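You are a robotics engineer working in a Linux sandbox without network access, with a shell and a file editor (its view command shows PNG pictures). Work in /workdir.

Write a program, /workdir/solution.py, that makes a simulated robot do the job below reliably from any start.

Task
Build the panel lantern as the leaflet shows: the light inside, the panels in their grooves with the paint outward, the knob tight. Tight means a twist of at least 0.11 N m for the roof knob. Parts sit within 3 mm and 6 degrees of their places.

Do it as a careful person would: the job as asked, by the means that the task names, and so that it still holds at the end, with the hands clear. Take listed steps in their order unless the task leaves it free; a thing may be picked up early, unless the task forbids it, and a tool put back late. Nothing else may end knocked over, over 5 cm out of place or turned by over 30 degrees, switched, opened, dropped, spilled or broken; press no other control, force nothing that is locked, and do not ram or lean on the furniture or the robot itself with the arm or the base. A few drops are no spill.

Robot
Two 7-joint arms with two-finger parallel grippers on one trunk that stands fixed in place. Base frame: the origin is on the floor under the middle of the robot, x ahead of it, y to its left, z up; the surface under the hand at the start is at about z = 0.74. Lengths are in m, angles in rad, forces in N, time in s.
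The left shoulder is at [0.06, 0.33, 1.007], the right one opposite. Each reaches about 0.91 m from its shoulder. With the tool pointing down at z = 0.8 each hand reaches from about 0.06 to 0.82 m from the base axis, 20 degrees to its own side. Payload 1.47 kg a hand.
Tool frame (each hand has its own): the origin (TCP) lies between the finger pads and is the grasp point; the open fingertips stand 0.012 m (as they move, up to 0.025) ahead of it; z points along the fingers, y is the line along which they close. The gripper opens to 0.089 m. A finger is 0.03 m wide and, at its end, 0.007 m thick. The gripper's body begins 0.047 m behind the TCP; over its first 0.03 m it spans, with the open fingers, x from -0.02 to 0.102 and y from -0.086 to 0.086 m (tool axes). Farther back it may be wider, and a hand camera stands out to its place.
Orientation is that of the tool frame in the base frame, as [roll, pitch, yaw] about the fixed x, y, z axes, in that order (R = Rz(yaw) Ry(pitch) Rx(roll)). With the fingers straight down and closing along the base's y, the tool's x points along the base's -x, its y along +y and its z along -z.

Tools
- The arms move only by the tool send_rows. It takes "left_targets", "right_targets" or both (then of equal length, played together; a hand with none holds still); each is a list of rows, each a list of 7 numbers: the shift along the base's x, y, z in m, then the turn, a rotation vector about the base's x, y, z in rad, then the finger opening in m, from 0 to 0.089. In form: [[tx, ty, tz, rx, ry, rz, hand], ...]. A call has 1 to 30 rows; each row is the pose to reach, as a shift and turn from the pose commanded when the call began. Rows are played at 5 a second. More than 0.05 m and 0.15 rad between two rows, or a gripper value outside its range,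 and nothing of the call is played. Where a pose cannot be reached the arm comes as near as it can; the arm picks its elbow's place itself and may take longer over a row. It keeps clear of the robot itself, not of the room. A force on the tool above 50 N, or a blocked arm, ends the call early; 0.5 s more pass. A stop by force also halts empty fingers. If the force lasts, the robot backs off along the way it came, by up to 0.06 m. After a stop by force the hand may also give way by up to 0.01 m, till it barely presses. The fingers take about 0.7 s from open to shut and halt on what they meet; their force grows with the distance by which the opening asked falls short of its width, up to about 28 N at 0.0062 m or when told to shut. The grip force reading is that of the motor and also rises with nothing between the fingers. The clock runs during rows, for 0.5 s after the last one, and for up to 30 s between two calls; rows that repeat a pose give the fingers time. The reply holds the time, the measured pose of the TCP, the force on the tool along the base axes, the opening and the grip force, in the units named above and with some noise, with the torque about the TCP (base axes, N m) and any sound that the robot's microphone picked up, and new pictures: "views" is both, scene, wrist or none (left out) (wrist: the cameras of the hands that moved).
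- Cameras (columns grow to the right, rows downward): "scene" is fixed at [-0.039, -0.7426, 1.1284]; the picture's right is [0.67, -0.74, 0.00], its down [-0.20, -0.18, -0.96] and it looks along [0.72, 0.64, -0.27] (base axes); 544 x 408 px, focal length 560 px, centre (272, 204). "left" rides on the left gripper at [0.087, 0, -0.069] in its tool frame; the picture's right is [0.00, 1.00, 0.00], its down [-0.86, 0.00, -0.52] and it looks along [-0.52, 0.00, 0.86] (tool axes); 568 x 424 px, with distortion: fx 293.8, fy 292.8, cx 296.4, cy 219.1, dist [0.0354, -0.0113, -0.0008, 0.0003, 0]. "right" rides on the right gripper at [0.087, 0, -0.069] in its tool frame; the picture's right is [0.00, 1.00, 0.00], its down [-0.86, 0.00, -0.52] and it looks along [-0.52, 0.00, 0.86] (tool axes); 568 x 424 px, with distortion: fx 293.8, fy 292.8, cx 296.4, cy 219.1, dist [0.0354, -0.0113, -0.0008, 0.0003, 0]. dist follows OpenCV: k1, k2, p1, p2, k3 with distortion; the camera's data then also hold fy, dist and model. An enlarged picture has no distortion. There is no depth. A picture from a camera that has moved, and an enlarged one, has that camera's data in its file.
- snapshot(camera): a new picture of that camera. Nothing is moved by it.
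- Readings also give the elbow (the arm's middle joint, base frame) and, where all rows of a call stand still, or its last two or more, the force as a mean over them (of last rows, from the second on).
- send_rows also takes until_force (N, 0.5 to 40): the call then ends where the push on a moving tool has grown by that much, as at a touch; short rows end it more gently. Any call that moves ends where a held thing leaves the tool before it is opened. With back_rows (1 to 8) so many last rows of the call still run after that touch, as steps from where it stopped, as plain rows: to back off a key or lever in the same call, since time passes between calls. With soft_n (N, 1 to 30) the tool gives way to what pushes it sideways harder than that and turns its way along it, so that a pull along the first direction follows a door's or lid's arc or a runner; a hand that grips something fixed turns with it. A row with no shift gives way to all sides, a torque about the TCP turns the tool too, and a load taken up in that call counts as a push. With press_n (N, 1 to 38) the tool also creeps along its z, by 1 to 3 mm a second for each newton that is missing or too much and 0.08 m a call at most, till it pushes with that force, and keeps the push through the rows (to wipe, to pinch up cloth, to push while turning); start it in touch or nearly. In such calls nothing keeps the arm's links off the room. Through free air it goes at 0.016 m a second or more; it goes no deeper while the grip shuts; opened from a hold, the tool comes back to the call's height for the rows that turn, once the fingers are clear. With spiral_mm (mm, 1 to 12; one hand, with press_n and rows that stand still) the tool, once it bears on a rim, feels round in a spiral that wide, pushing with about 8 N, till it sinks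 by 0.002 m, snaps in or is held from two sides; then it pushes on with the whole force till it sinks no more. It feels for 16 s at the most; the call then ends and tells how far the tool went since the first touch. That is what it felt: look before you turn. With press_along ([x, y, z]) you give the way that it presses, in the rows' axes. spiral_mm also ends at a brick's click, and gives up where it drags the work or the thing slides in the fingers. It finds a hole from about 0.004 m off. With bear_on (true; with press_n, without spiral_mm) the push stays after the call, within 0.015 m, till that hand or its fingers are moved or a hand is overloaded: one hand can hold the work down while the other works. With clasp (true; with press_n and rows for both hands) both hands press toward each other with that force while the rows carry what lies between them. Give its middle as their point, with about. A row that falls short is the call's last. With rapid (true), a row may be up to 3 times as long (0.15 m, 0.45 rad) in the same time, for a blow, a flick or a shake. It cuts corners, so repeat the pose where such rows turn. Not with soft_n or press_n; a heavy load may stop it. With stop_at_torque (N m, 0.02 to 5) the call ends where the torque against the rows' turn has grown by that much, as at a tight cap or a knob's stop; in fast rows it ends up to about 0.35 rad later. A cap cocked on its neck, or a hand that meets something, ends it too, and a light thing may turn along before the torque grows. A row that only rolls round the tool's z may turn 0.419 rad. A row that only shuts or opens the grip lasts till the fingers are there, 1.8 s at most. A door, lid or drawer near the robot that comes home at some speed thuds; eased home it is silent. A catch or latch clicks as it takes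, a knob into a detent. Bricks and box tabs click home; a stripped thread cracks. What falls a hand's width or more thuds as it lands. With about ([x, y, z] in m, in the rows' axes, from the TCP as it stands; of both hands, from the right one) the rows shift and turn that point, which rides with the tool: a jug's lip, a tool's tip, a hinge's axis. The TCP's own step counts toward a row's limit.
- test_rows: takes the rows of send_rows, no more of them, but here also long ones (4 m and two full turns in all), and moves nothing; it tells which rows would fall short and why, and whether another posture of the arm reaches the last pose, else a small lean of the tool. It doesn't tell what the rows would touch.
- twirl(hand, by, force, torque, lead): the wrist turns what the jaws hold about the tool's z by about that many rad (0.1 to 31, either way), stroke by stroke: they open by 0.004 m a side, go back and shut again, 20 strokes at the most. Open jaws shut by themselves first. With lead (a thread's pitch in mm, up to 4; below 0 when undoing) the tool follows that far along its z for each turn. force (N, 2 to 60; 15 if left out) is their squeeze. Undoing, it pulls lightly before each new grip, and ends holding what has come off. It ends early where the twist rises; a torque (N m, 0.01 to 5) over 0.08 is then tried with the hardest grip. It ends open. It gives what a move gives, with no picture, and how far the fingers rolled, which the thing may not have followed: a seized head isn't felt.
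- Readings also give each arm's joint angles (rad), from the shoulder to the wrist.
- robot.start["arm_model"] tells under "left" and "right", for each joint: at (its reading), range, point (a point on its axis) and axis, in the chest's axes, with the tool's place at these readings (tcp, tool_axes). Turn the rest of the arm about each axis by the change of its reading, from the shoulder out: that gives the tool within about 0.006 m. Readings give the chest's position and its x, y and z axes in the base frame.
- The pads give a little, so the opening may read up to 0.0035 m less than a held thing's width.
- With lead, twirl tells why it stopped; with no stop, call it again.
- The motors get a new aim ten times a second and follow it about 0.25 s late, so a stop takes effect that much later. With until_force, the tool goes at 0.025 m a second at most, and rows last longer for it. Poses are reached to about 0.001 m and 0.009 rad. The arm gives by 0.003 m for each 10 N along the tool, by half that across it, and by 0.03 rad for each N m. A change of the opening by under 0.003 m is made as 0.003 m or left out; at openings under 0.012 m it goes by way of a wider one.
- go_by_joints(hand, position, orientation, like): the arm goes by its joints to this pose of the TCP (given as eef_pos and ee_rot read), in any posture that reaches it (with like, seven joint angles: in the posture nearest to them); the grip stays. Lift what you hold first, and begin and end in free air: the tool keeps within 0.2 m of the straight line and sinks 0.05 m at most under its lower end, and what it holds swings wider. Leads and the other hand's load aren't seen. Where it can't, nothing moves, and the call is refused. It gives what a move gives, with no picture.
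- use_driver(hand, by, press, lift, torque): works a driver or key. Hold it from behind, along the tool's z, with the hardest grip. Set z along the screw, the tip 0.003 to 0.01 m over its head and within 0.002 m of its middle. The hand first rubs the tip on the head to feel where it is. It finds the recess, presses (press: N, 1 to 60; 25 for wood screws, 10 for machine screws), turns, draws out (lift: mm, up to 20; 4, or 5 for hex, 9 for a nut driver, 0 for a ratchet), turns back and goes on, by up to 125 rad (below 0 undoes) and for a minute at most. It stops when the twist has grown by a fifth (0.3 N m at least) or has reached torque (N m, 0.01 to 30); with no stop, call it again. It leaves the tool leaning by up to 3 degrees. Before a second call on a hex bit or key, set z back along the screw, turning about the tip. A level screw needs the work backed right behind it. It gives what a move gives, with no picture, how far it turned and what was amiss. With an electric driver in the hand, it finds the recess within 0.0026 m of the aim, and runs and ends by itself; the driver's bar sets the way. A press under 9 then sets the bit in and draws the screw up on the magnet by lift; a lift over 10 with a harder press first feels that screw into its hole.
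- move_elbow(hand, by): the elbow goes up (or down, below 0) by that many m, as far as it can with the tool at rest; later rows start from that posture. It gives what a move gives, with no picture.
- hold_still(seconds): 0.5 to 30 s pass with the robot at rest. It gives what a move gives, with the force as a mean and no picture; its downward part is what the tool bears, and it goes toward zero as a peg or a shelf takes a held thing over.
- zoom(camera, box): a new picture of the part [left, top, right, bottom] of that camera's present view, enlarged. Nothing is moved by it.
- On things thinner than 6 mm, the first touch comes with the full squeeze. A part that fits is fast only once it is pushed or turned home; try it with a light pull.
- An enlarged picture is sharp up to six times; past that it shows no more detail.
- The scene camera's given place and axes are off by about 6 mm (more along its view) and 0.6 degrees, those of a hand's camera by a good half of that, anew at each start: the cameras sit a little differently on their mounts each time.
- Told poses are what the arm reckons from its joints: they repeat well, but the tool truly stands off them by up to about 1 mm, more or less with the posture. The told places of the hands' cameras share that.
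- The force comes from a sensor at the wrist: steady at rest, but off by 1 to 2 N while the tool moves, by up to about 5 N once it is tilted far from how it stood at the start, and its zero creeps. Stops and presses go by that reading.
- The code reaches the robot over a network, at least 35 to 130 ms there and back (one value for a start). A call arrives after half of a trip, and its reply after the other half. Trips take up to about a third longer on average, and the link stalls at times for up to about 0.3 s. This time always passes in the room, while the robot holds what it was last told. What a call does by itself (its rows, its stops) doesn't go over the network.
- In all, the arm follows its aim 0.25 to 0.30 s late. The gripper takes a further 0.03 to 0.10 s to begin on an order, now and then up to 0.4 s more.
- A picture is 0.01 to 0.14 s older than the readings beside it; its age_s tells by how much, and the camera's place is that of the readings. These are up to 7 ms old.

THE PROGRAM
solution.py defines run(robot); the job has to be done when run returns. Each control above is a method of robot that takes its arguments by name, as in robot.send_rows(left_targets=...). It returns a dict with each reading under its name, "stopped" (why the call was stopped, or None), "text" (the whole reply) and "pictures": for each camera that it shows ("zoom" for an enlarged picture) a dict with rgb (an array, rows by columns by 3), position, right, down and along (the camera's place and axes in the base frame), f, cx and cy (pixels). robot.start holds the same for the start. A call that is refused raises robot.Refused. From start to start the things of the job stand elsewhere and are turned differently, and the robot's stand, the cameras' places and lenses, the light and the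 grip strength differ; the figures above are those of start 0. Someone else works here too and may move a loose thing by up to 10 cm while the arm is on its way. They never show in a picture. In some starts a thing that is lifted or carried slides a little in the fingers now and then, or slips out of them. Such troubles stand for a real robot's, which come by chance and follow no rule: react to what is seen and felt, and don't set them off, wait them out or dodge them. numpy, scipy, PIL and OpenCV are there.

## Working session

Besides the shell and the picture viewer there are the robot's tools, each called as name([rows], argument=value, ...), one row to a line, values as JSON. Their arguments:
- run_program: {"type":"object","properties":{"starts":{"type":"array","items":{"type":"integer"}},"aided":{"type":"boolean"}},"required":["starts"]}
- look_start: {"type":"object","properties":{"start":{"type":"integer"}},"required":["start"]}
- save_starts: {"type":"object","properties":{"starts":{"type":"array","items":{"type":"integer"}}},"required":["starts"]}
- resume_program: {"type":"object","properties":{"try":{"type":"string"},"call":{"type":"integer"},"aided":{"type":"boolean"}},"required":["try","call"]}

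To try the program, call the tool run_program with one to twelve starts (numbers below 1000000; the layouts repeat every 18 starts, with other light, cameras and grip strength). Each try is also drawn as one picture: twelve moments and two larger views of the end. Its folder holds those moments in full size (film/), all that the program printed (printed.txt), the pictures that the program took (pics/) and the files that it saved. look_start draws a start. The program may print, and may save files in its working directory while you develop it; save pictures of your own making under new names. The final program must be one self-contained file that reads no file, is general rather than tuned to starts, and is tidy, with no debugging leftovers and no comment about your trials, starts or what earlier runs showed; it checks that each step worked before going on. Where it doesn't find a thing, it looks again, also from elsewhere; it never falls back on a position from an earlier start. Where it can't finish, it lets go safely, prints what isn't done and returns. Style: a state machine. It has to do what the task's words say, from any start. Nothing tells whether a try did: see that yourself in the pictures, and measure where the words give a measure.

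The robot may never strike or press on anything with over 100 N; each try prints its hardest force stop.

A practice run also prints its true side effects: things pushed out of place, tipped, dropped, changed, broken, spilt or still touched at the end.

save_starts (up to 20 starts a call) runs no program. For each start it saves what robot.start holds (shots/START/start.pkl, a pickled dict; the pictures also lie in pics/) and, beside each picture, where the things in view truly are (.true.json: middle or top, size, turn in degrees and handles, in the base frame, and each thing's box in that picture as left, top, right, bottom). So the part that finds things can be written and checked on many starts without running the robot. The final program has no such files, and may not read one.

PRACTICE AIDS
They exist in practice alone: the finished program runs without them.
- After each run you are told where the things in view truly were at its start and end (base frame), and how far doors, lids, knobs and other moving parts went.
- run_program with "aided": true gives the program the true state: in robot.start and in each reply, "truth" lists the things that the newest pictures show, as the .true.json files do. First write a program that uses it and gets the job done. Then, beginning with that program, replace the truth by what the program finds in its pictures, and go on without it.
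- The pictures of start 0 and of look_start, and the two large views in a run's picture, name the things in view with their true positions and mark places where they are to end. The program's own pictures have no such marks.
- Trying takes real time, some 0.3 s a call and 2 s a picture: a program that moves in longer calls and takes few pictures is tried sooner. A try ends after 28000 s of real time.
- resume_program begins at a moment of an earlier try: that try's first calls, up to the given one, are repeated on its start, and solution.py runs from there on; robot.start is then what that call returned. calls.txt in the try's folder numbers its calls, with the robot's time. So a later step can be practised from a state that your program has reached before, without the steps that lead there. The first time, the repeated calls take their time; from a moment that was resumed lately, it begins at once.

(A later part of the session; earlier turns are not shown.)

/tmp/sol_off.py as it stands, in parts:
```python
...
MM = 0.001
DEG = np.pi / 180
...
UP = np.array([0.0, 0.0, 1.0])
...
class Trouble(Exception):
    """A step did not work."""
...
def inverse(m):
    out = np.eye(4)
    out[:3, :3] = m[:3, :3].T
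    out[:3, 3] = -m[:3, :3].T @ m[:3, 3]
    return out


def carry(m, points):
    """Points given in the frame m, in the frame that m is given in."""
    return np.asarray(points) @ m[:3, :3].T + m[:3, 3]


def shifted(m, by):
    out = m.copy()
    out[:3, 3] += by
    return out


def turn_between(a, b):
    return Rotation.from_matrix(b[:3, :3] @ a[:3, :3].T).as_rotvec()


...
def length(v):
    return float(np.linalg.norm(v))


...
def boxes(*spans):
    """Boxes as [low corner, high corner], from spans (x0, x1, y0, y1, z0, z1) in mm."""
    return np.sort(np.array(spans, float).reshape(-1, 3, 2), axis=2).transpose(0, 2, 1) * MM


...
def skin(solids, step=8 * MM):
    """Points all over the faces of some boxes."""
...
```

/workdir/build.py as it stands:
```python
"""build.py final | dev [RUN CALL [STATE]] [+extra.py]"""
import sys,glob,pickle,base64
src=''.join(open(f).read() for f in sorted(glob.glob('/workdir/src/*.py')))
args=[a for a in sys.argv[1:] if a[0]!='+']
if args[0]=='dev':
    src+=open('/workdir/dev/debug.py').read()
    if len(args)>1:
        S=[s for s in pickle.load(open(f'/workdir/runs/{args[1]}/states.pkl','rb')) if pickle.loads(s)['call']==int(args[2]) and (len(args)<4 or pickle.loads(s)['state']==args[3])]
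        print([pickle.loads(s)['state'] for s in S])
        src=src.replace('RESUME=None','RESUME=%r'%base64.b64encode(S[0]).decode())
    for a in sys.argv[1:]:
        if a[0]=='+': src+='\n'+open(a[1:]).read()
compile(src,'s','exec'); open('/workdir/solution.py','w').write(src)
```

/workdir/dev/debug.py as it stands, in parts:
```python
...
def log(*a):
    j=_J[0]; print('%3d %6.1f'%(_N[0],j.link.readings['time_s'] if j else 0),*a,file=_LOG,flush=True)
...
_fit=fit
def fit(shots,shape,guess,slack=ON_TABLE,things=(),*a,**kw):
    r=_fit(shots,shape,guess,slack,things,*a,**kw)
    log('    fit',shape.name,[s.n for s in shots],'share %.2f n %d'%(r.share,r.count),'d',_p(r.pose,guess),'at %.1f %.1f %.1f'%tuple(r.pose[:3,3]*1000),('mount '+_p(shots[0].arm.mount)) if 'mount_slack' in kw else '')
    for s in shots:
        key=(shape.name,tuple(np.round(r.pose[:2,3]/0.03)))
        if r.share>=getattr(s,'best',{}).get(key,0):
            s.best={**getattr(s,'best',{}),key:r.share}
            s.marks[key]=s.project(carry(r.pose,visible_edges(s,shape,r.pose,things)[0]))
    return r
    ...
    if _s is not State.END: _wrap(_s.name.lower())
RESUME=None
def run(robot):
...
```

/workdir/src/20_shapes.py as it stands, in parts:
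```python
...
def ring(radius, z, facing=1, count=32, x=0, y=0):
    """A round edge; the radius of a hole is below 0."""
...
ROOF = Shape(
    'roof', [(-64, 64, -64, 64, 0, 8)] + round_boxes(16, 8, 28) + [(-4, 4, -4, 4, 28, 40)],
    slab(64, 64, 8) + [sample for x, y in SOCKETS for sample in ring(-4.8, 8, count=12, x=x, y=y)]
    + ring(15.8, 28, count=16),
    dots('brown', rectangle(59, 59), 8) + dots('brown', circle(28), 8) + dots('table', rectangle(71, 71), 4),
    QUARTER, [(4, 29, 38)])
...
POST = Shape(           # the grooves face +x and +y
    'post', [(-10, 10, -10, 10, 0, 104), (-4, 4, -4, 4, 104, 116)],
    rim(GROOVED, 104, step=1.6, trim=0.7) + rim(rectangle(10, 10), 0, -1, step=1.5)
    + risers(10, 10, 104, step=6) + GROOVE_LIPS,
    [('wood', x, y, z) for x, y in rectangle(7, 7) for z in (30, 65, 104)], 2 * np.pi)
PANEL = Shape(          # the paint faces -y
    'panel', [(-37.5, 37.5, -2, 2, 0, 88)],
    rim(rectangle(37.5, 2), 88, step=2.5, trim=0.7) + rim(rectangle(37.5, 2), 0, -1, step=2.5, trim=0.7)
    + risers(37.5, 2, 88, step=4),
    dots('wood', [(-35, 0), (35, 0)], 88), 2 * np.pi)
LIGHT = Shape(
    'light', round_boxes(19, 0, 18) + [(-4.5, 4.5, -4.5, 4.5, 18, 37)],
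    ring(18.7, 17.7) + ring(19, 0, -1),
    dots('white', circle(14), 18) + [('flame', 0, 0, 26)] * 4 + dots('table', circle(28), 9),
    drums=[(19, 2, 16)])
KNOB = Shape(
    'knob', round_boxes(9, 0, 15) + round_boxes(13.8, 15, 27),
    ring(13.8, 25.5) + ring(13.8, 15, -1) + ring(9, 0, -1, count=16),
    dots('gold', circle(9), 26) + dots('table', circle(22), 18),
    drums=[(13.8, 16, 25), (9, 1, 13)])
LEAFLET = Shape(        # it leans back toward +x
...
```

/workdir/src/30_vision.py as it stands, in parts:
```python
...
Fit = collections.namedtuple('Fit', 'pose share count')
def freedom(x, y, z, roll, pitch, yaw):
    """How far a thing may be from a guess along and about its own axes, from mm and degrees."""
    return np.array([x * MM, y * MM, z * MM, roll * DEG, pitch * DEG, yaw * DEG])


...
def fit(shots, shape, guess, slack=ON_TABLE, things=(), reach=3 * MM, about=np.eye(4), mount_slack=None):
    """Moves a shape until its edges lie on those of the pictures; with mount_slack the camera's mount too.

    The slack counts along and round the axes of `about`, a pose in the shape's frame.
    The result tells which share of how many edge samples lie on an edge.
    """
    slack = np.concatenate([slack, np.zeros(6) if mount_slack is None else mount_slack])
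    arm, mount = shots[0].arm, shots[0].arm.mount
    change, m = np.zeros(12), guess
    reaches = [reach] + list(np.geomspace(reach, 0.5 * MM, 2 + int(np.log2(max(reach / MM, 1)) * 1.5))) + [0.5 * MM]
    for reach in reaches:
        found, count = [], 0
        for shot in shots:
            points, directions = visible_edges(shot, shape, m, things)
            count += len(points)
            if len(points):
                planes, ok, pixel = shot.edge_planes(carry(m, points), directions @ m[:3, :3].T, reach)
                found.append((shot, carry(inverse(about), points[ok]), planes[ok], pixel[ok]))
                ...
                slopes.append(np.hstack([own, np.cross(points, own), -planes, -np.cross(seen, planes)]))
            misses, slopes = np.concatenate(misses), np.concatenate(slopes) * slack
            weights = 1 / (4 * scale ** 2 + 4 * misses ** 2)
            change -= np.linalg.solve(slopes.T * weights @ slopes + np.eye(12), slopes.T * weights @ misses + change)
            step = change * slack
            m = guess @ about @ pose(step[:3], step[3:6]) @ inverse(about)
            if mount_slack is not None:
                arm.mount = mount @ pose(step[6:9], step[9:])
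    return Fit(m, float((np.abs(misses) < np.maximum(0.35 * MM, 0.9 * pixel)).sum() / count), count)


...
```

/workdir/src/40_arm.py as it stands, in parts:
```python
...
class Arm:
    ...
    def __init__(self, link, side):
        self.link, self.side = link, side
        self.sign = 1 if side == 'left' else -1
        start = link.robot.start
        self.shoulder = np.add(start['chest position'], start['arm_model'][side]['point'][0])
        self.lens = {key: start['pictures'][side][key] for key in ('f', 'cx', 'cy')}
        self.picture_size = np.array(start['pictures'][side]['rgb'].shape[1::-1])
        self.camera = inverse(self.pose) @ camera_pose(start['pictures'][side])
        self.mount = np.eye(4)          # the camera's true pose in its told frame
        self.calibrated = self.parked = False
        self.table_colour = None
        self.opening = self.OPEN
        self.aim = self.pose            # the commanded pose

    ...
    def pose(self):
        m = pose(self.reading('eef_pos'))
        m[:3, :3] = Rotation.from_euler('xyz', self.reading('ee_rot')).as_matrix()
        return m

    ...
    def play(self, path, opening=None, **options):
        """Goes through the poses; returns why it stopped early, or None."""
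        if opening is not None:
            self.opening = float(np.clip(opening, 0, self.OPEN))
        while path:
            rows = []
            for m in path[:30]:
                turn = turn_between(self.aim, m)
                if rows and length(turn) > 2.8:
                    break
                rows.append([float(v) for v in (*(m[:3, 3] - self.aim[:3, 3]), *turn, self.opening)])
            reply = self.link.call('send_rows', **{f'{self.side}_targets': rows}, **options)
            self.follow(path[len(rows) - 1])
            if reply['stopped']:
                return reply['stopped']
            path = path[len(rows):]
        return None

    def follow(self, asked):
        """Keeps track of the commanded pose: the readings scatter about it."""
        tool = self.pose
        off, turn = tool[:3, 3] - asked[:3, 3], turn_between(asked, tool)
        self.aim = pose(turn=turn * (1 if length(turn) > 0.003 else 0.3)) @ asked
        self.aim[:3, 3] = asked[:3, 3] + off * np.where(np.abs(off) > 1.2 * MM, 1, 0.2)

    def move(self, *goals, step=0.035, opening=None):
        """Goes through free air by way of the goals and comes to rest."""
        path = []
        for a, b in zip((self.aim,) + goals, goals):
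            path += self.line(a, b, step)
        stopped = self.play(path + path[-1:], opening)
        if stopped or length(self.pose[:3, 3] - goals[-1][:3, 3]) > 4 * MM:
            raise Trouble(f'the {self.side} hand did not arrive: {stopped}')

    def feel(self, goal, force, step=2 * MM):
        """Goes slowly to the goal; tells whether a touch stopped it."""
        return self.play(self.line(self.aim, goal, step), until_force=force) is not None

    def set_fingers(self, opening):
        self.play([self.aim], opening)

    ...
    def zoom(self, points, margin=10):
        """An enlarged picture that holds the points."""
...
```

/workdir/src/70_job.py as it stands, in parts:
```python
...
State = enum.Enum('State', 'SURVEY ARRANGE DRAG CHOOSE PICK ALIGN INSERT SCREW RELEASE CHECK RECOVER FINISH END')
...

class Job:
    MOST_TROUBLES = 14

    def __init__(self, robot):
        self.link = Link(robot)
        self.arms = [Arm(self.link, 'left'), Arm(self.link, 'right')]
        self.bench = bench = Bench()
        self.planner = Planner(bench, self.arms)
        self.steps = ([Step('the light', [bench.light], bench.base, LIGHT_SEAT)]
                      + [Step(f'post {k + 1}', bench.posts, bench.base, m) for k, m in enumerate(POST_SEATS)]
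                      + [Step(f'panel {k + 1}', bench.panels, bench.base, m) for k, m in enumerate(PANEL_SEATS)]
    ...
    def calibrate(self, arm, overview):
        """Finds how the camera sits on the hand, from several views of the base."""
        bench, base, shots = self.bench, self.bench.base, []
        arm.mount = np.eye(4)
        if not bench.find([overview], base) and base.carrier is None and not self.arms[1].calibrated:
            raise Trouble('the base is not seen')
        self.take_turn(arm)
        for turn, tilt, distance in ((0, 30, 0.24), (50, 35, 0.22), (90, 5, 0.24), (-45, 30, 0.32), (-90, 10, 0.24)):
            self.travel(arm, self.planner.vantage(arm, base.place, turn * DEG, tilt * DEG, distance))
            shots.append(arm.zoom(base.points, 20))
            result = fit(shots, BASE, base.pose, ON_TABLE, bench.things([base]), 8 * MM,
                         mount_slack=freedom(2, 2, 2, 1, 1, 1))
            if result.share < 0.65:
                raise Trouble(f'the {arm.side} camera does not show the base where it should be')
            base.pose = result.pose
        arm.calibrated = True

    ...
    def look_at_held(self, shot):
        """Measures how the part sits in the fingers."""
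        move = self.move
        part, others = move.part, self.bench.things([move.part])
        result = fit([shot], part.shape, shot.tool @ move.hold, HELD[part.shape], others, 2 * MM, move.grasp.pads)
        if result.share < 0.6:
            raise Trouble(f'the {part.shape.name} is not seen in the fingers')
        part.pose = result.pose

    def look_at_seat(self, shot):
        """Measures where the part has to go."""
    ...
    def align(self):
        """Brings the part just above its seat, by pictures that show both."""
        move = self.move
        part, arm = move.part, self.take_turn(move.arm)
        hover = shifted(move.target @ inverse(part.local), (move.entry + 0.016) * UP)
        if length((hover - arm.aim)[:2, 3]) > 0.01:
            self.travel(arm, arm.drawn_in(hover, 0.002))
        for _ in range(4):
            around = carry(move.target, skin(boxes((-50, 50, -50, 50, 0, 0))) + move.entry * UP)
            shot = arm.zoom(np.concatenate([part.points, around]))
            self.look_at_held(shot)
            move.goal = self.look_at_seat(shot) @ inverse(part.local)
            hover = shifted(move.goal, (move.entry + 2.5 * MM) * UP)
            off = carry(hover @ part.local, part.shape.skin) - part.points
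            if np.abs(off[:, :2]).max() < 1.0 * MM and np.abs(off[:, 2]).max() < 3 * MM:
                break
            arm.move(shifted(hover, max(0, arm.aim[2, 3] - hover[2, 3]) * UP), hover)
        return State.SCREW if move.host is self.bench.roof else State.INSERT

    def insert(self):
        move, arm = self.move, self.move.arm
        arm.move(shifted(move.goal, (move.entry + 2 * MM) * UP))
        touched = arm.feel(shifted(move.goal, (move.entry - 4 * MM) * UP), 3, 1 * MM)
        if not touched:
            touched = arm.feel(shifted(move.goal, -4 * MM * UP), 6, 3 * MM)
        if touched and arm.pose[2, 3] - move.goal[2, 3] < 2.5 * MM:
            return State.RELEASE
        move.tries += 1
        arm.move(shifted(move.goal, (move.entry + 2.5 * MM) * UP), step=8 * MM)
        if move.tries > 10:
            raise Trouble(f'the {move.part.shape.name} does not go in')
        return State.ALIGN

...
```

```bash
cd /workdir && cat runs/011_start14/x.txt | sed 's/  */ /g' | cut -c1-150
```

```text
[0. 0. 0. 0. 0. 0.] [550.1 -50. 879.4] [3.142 0. 0.501] [ 60.7 27.4 -36.2 101.1 18.8 57.6 -11.3]
-
[1.5 0. 0. 0. 0. 0. ] [551. -50.5 879.6] [3.142 0. 0.501] [ 60.6 27.5 -36.2 100.9 18.9 57.7 -11.4]
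[2.2 0. 0. 0. 0. 0. ] [551.5 -49.8 879.6] [3.142 0. 0.501] [ 60.5 27.7 -36.1 100.7 18.9 57.8 -11.4]
[3.1 0. 0. 0. 0. 0. ] [552.3 -50. 879.5] [3.142 0. 0.501] [ 60.4 27.8 -36.1 100.6 19. 57.8 -11.5]
-
[2.6 0. 0. 0. 0. 0. ] [551.4 -49.5 880.4] [3.142 0. 0.501] [ 60.5 27.6 -36.2 100.7 18.8 57.9 -11.3]
[2.4 0. 0. 0. 0. 0. ] [551.4 -49.5 880.3] [3.142 0. 0.501] [ 60.5 27.6 -36.1 100.7 18.8 57.9 -11.3]
[2.1 0. 0. 0. 0. 0. ] [551.5 -49.5 880.3] [3.142 0. 0.501] [ 60.5 27.6 -36.2 100.7 18.8 57.9 -11.3]
[2. 0. 0. 0. 0. 0.] [551.4 -49.5 880.3] [3.142 0. 0.501] [ 60.5 27.6 -36.1 100.7 18.8 57.9 -11.3]
[1.6 0. 0. 0. 0. 0. ] [551.5 -49.5 880.3] [3.142 0. 0.501] [ 60.5 27.6 -36.2 100.7 18.8 57.9 -11.3]
[1.5 0. 0. 0. 0. 0. ] [551.5 -49.5 880.3] [3.142 0. 0.501] [ 60.5 27.6 -36.1 100.7 18.8 57.9 -11.3]
[1.4 0. 0. 0. 0. 0. ] [551.2 -50.5 880.4] [3.142 0. 0.501] [ 60.6 27.4 -36.2 100.9 18.8 57.8 -11.4]
[0.8 0. 0. 0. 0. 0. ] [549.9 -50.1 880.4] [3.142 0. 0.501] [ 60.7 27.3 -36.2 101.1 18.7 57.7 -11.3]
-
[0. 1.2 0. 0. 0. 0. ] [550.6 -49. 880.4] [3.142 0. 0.501] [ 60.6 27.5 -36.1 100.8 18.8 57.8 -11.2]
[0. 1.6 0. 0. 0. 0. ] [549.6 -48.7 880.3] [3.142 0. 0.501] [ 60.8 27.4 -36.1 101. 18.7 57.7 -11.1]
[0. 2.8 0. 0. 0. 0. ] [550.1 -47.8 880.2] [3.142 0. 0.501] [ 60.7 27.5 -36.1 100.7 18.8 57.8 -11.1]
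-
[0. 2.4 0. 0. 0. 0. ] [549.7 -48.7 880.2] [3.142 0. 0.501] [ 60.7 27.4 -36.1 101. 18.7 57.7 -11.1]
[0. 0.9 0. 0. 0. 0. ] [550.3 -50.2 880.2] [3.142 0. 0.501] [ 60.6 27.3 -36.1 101.1 18.7 57.7 -11.3]
[0. 0.8 0. 0. 0. 0. ] [550.2 -50.1 880.3] [3.142 0. 0.501] [ 60.6 27.3 -36.1 101.1 18.7 57.7 -11.2]
-
[0. 0. 0.8 0. 0. 0. ] [550. -50. 881.2] [3.142 0. 0.501] [ 60.6 27.2 -36.1 101. 18.6 57.8 -11.2]
[0. 0. 1. 0. 0. 0.] [549.9 -50.1 881. ] [3.142 0. 0.501] [ 60.6 27.2 -36.1 101.1 18.6 57.8 -11.2]
[0. 0. 1.6 0. 0. 0. ] [550. -50. 881.8] [3.142 0. 0.501] [ 60.7 27.2 -36.2 101. 18.6 57.9 -11.2]
[0. 0. 2. 0. 0. 0.] [550. -50.1 881.7] [3.142 0. 0.501] [ 60.7 27.2 -36.1 101. 18.6 57.9 -11.2]
[0. 0. 2.2 0. 0. 0. ] [550. -50.1 881.7] [3.142 0. 0.501] [ 60.7 27.2 -36.2 101. 18.6 57.9 -11.2]
[0. 0. 2.4 0. 0. 0. ] [550. -50.1 882.9] [3.142 0. 0.501] [ 60.7 27.1 -36.2 100.9 18.5 58. -11.1]
-
[0. 0. 2. 0. 0. 0.] [550. -50.1 881.6] [3.142 0. 0.501] [ 60.6 27.2 -36.1 101. 18.6 57.9 -11.2]
[0. 0. 1. 0. 0. 0.] [550.2 -50.2 880.5] [3.142 0. 0.501] [ 60.6 27.2 -36.1 101.1 18.6 57.7 -11.2]
[0. 0. 0. 0. 0. 0.] [550. -50.1 879.5] [3.142 0. 0.501] [ 60.6 27.3 -36. 101.1 18.7 57.6 -11.2]
-
[0. 0. 0. 0. 0. 7.5] [549.6 -49.7 879.6] [-3.14 0. 0.51] [ 62.2 27.9 -38. 101. 20. 58. -12.6]
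[0. 0. 0. 0. 0. 9.] [550.1 -50.1 879.5] [-3.141 0. 0.51 ] [ 62.2 28. -38.1 101. 20. 58. -12.6]
[ 0. 0. 0. 0. 0. 16.5] [550.2 -50.1 880.6] [-3.142 0. 0.518] [ 62.2 27.9 -38. 100.9 19.9 58.1 -13. ]
-
[ 0. 0. 0. 0. 0. 12.] [550.2 -50.1 880.4] [-3.142 0. 0.51 ] [ 62.2 27.9 -38.1 100.9 19.9 58.1 -12.5]
[0. 0. 0. 0. 0. 4.5] [550.2 -50.1 880.4] [-3.142 0. 0.501] [ 62.3 27.9 -38.2 100.9 20. 58.1 -12.1]
[0. 0. 0. 0. 0. 0.] [550.2 -50.1 880.4] [-3.142 0. 0.501] [ 62.3 27.9 -38.2 100.9 19.9 58.1 -12.1]
-
[0. 0. 0. 0. 3. 0.] [550.2 -50.1 880.4] [-3.142 0. 0.501] [ 62.3 27.9 -38.2 100.9 20. 58.1 -12.1]
[0. 0. 0. 0. 4.5 0. ] [550.3 -50. 880.1] [-3.138 0.012 0.501] [ 61.8 28.4 -38. 100. 20.1 59.2 -12.2]
[0. 0. 0. 0. 6. 0.] [550. -50. 879.8] [-3.138 0.012 0.501] [ 61.8 28.4 -38. 100.1 20.1 59.1 -12.2]
[ 0. 0. 0. 0. 15. 0.] [550.1 -49.9 879.7] [-3.131 0.017 0.501] [ 61.4 28.6 -37.7 99.7 20.5 59.7 -12.5]
-
[ 0. 0. 0. 0. 10.5 0. ] [550. -50. 879.7] [-3.138 0.012 0.501] [ 61.8 28.4 -37.9 100.1 20.1 59.1 -12.1]
[0. 0. 0. 0. 1.5 0. ] [550. -49.9 880. ] [-3.141 0. 0.501] [ 62.2 27.9 -38.1 101. 19.9 58. -12. ]
```

```bash
cd /workdir && python3 - <<'EOF'
p='src/40_arm.py'; s=open(p).read()
a=s.index("    def follow(self"); b=s.index("    def move(self")
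s=s[:a]+s[b:]
s=s.replace('''            self.follow(path[len(rows) - 1])
            if reply['stopped']:
''','''            asked, got = path[len(rows) - 1], self.pose
            astray = length((got - asked)[:3, 3]) > 2.5 * MM or length(turn_between(asked, got)) > 0.016
            self.aim = got if astray or reply['stopped'] else asked
            if reply['stopped']:
''')
s=s.replace('''    def set_fingers(self''','''    def home_in(self, goal, points, tolerance):
        """Brings points (in the tool frame) to where they are at the goal, seen from above.

        The arm takes poses only in steps of about 1 mm and half a degree, but tells them more finely.
        So poses near the goal are tried until one is good.
        """
        middle, bias = pose(carry(goal, points).mean(0)), np.zeros(3)
        for attempt in range(16):
            miss = (carry(self.pose, points) - carry(goal, points)) * (1, 1, 0)
            if abs(self.pose[2, 3] - goal[2, 3]) < 1.2 * MM and np.abs(miss).max() < tolerance * (1 + attempt / 20):
                return
            bias += 0.4 * miss.mean(0) * (attempt > 0)
            lean = pose(turn=self.dice.uniform(-0.35, 0.35, 3) * DEG * (attempt > 0))
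            near = shifted(middle @ lean @ inverse(middle) @ goal, -bias)
            self.move(shifted(near, self.dice.uniform((-1, -1, 1), (1, 1, 2)) * MM), near)

    def set_fingers(self''')
s=s.replace("        self.table_colour = None\n","        self.table_colour = None\n        self.dice = np.random.default_rng(0)\n")
open(p,'w').write(s)

p='src/20_shapes.py'; s=open(p).read()
s=s.replace("ring(18.7, 17.7)","ring(18.9, 17.5)").replace("ring(13.8, 25.5) + ring(13.8, 15, -1)","ring(13.7, 25.5) + ring(13.7, 15, -1)").replace("drums=[(13.8,","drums=[(13.7,")
open(p,'w').write(s)
p='src/30_vision.py'; s=open(p).read()
s=s.replace("    slack = np.concatenate([slack, np.zeros(6)","    slack = np.concatenate([slack[:5], [slack[5] * bool(shape.period)], np.zeros(6)")
s=s.replace("    return Fit(m, float((np.abs(misses) < np.maximum(0.35 * MM, 0.9 * pixel)).sum() / count), count)","    close = np.abs(misses) < np.maximum((0.35 if shape.period else 0.6) * MM, 0.9 * pixel)\n    return Fit(m, float(close.sum() / count), count)")
s=s.replace("0.5 * MM, 2 + int(np.log2(max(reach / MM, 1)) * 1.5))) + [0.5 * MM]","0.7 * MM, 2 + int(np.log2(max(reach / MM, 1)) * 1.5))) + [0.7 * MM]")
open(p,'w').write(s)

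p='src/70_job.py'; s=open(p).read()
s=s.replace("mount_slack=freedom(2, 2, 2, 1, 1, 1)","mount_slack=freedom(3, 3, 4, 0.6, 0.6, 0.6)")
a=s.index("        for _ in range(4):\n            around"); b=s.index("        touched = arm.feel(shifted(move.goal, (move.entry - 4")
s=s[:a]+'''        foot = part.shape.skin[part.shape.skin[:, 2] == 0]
        tolerance = TOLERANCE[part.shape] if move.host else 2 * MM
        for _ in range(4):
            around = carry(move.target, skin(boxes((-40, 40, -40, 40, 0, 0))) + move.entry * UP)
            shot = arm.zoom(np.concatenate([part.points, around]))
            self.look_at_held(shot)
            move.goal = self.look_at_seat(shot) @ inverse(part.local)
            hover = shifted(move.goal, (move.entry + 2 * MM) * UP)
            off = carry(hover @ part.local, foot) - carry(part.pose, foot)
            if np.abs(off[:, :2]).max() < 1.4 * tolerance and np.abs(off[:, 2]).max() < 3 * MM:
                break
            if off[:, 2].min() < -3 * MM:
                arm.move(shifted(hover, (arm.aim[2, 3] - hover[2, 3]) * UP), hover)
            arm.home_in(hover, carry(part.local, foot), tolerance)
        return State.SCREW if move.host is self.bench.roof else State.INSERT

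    def insert(self):
        move, arm = self.move, self.move.arm

        def down_to(height):
            return shifted(arm.aim, (move.goal[2, 3] + height - arm.pose[2, 3]) * UP)

'''+s[b:]
s=s.replace("arm.feel(shifted(move.goal, (move.entry - 4 * MM) * UP), 3, 1 * MM)","arm.feel(down_to(move.entry - 4 * MM), 3, 1 * MM)").replace("arm.feel(shifted(move.goal, -4 * MM * UP), 6, 3 * MM)","arm.feel(down_to(-4 * MM), 6, 3 * MM)")
s=s.replace("arm.move(shifted(move.goal, (move.entry + 2.5 * MM) * UP), step=8 * MM)","arm.move(down_to(move.entry + 2 * MM), step=8 * MM)")
s=s.replace("\n\nclass Job:","TOLERANCE = {LIGHT: 0.35 * MM, POST: 0.25 * MM, PANEL: 0.25 * MM, ROOF: 1 * MM, KNOB: 0.4 * MM}\n\n\nclass Job:",1)
s=s.replace("if result.share < 0.6:\n            raise Trouble(f'the {part.shape.name} is not seen in the fingers')","if result.share < 0.5:\n            raise Trouble(f'the {part.shape.name} is not seen in the fingers')")
open(p,'w').write(s)

p='dev/debug.py'; s=open(p).read()
s=s.replace("    r=_fit(shots,shape,guess,slack,things,*a,**kw)\n    log(","    r=_fit(shots,shape,guess,slack,things,*a,**kw)\n    if sys._getframe(1).f_code.co_name!='find' or r.share>0.6: log(")
s=s.replace("RESUME=None","""_ins=Job.insert
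def _insert(self):
    m=self.move; a=m.arm; f=m.part.shape.skin[m.part.shape.skin[:,2]==0]; T=m.goal@m.part.local
    off=carry(inverse(T),carry(m.part.pose,f))-f
    r=_ins(self); log('RESULT',m.part.shape.name,'try',m.tries,r.name,'off x %.2f..%.2f y %.2f..%.2f'%tuple(1000*v for v in(off[:,0].min(),off[:,0].max(),off[:,1].min(),off[:,1].max())),'left %.1f'%((a.pose[2,3]-m.goal[2,3])*1000)); return r
Job.insert=_insert
RESUME=None""")
open(p,'w').write(s)
EOF
python3 build.py dev
```

```text
(no output)
```

run_program(starts=[3,0,14,11])

```text
start 3: the program ran to its end; ended at 185 s after 134 calls; force stops 0; side effects: lantern post is still touched; picture: runs/012_start3/film.png
truly, at the start (base frame, m): lantern base middle [0.574, -0.025, 0.751], turned 171.0 degrees; battery tea light middle [0.723, 0.277, 0.758], turned 86.0 degrees; grooved post middle [0.633, -0.183, 0.806], turned -90.0 degrees; grooved post middle [0.633, -0.243, 0.806], turned 90.0 degrees; grooved post middle [0.693, -0.183, 0.806], turned 0.0 degrees; grooved post middle [0.693, -0.243, 0.806], turned -180.0 degrees; poured panel middle [0.499, 0.188, 0.792], turned -102.0 degrees; poured panel middle [0.545, 0.178, 0.792], turned -102.0 degrees; poured panel middle [0.587, 0.169, 0.792], turned -102.0 degrees; poured panel middle [0.633, 0.16, 0.792], turned -102.0 degrees; lantern roof middle [0.565, -0.362, 0.76], turned -14.0 degrees; roof knob middle [0.729, -0.324, 0.754], turned 134.0 degrees; slotted block middle [0.566, 0.174, 0.751], turned -102.0 degrees; post block middle [0.663, -0.213, 0.752], turned -90.0 degrees
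truly, at the end (base frame, m): lantern base middle [0.572, -0.026, 0.751], turned 172.0 degrees; battery tea light middle [0.572, -0.025, 0.774], turned 47.0 degrees; grooved post middle [0.633, -0.183, 0.806], turned -90.0 degrees; grooved post middle [0.394, -0.421, 1.022], turned 90.0 degrees; grooved post middle [0.693, -0.183, 0.806], turned 0.0 degrees; grooved post middle [0.693, -0.243, 0.806], turned -180.0 degrees; poured panel middle [0.499, 0.188, 0.792], turned -102.0 degrees; poured panel middle [0.545, 0.178, 0.792], turned -102.0 degrees; poured panel middle [0.587, 0.169, 0.792], turned -102.0 degrees; poured panel middle [0.633, 0.16, 0.792], turned -102.0 degrees; lantern roof middle [0.565, -0.362, 0.76], turned -14.0 degrees; roof knob middle [0.729, -0.324, 0.754], turned 134.0 degrees
INSERT: the post does not go in
Not done: post 1, post 2, post 3, post 4, panel 1, panel 2, panel 3, panel 4, the roof, the knob

start 0: the program ran to its end; ended at 103 s after 49 calls; force stops 0; side effects: none; picture: runs/012_start0/film.png
truly, at the start (base frame, m): lantern base middle [0.704, -0.036, 0.751], turned 178.0 degrees; battery tea light middle [0.614, 0.244, 0.758], turned 39.0 degrees; grooved post middle [0.673, -0.194, 0.806], turned -82.0 degrees; grooved post middle [0.681, -0.253, 0.806], turned 98.0 degrees; grooved post middle [0.733, -0.186, 0.806], turned 8.0 degrees; grooved post middle [0.741, -0.245, 0.806], turned -172.0 degrees; poured panel middle [0.537, 0.118, 0.792], turned -81.0 degrees; poured panel middle [0.584, 0.126, 0.792], turned -81.0 degrees; poured panel middle [0.626, 0.133, 0.792], turned -81.0 degrees; poured panel middle [0.673, 0.14, 0.792], turned -81.0 degrees; lantern roof middle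 [0.657, -0.386, 0.76], turned 26.0 degrees; roof knob middle [0.549, -0.041, 0.754], turned -74.0 degrees; slotted block middle [0.605, 0.129, 0.751], turned -81.0 degrees; post block middle [0.707, -0.22, 0.752], turned -82.0 degrees
truly, at the end (base frame, m): lantern base middle [0.607, -0.039, 0.751], turned 179.0 degrees; battery tea light middle [0.614, 0.244, 0.758], turned 39.0 degrees; grooved post middle [0.673, -0.194, 0.806], turned -82.0 degrees; grooved post middle [0.681, -0.253, 0.806], turned 98.0 degrees; grooved post middle [0.733, -0.186, 0.806], turned 8.0 degrees; grooved post middle [0.741, -0.245, 0.806], turned -172.0 degrees; poured panel middle [0.537, 0.118, 0.792], turned -81.0 degrees; poured panel middle [0.584, 0.126, 0.792], turned -81.0 degrees; poured panel middle [0.626, 0.133, 0.792], turned -81.0 degrees; poured panel middle [0.673, 0.14, 0.792], turned -81.0 degrees; lantern roof middle [0.657, -0.386, 0.76], turned 26.0 degrees; roof knob middle [0.458, -0.042, 0.754], turned -72.0 degrees
DRAG: the fingers did not find the recess
Not done: the light, post 1, post 2, post 3, post 4, panel 1, panel 2, panel 3, panel 4, the roof, the knob

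start 14: the program ran to its end; ended at 91 s after 49 calls; force stops 0; side effects: none; picture: runs/012_start14/film.png
truly, at the start (base frame, m): lantern base middle [0.508, -0.018, 0.751], turned 83.0 degrees; battery tea light middle [0.69, -0.009, 0.758], turned 163.0 degrees; grooved post middle [0.627, -0.076, 0.806], turned -98.0 degrees; grooved post middle [0.619, -0.135, 0.806], turned 82.0 degrees; grooved post middle [0.686, -0.084, 0.806], turned -8.0 degrees; grooved post middle [0.678, -0.143, 0.806], turned 172.0 degrees; poured panel middle [0.518, 0.204, 0.792], turned -106.0 degrees; poured panel middle [0.563, 0.191, 0.792], turned -106.0 degrees; poured panel middle [0.604, 0.18, 0.792], turned -106.0 degrees; poured panel middle [0.65, 0.167, 0.792], turned -106.0 degrees; lantern roof middle [0.496, -0.192, 0.76], turned -89.0 degrees; roof knob middle [0.759, -0.339, 0.754], turned 71.0 degrees; slotted block middle [0.584, 0.186, 0.751], turned -106.0 degrees; post block middle [0.652, -0.11, 0.752], turned -98.0 degrees
truly, at the end (base frame, m): lantern base middle [0.508, -0.018, 0.751], turned 83.0 degrees; battery tea light middle [0.508, -0.019, 0.774], turned 157.0 degrees; grooved post middle [0.627, -0.076, 0.806], turned -98.0 degrees; grooved post middle [0.619, -0.135, 0.806], turned 82.0 degrees; grooved post middle [0.686, -0.084, 0.806], turned -8.0 degrees; grooved post middle [0.678, -0.143, 0.806], turned 172.0 degrees; poured panel middle [0.518, 0.204, 0.792], turned -106.0 degrees; poured panel middle [0.563, 0.191, 0.792], turned -106.0 degrees; poured panel middle [0.604, 0.18, 0.792], turned -106.0 degrees; poured panel middle [0.65, 0.167, 0.792], turned -106.0 degrees; lantern roof middle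 [0.496, -0.192, 0.76], turned -89.0 degrees; roof knob middle [0.759, -0.339, 0.754], turned 71.0 degrees
CHOOSE: the grooves of a post are not seen
Not done: post 1, post 2, post 3, post 4, panel 1, panel 2, panel 3, panel 4, the roof, the knob

start 11: the program ran to its end; ended at 127 s after 75 calls; force stops 0; side effects: lantern post is still touched; picture: runs/012_start11/film.png
truly, at the start (base frame, m): lantern base middle [0.55, 0.006, 0.751], turned -79.0 degrees; battery tea light middle [0.59, 0.259, 0.758], turned 178.0 degrees; grooved post middle [0.657, -0.17, 0.806], turned -88.0 degrees; grooved post middle [0.659, -0.23, 0.806], turned 92.0 degrees; grooved post middle [0.717, -0.168, 0.806], turned 2.0 degrees; grooved post middle [0.719, -0.228, 0.806], turned -178.0 degrees; poured panel middle [0.504, 0.166, 0.792], turned -94.0 degrees; poured panel middle [0.551, 0.163, 0.792], turned -94.0 degrees; poured panel middle [0.593, 0.16, 0.792], turned -94.0 degrees; poured panel middle [0.641, 0.157, 0.792], turned -94.0 degrees; lantern roof middle [0.571, -0.392, 0.76], turned 5.0 degrees; roof knob middle [0.658, -0.093, 0.754], turned 75.0 degrees; slotted block middle [0.572, 0.162, 0.751], turned -94.0 degrees
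truly, at the end (base frame, m): lantern base middle [0.55, 0.006, 0.751], turned -79.0 degrees; battery tea light middle [0.55, 0.005, 0.774], turned 100.0 degrees; grooved post middle [0.657, -0.17, 0.806], turned -88.0 degrees; grooved post middle [0.391, -0.42, 1.037], turned 89.0 degrees; grooved post middle [0.717, -0.168, 0.806], turned 2.0 degrees; grooved post middle [0.719, -0.228, 0.806], turned -178.0 degrees; poured panel middle [0.504, 0.166, 0.792], turned -94.0 degrees; poured panel middle [0.551, 0.163, 0.792], turned -94.0 degrees; poured panel middle [0.593, 0.16, 0.792], turned -94.0 degrees; poured panel middle [0.641, 0.157, 0.792], turned -94.0 degrees; lantern roof middle [0.571, -0.392, 0.76], turned 5.0 degrees; roof knob middle [0.658, -0.093, 0.754], turned 75.0 degrees
ALIGN: the base is not where it was
Not done: post 1, post 2, post 3, post 4, panel 1, panel 2, panel 3, panel 4, the roof, the knob
```

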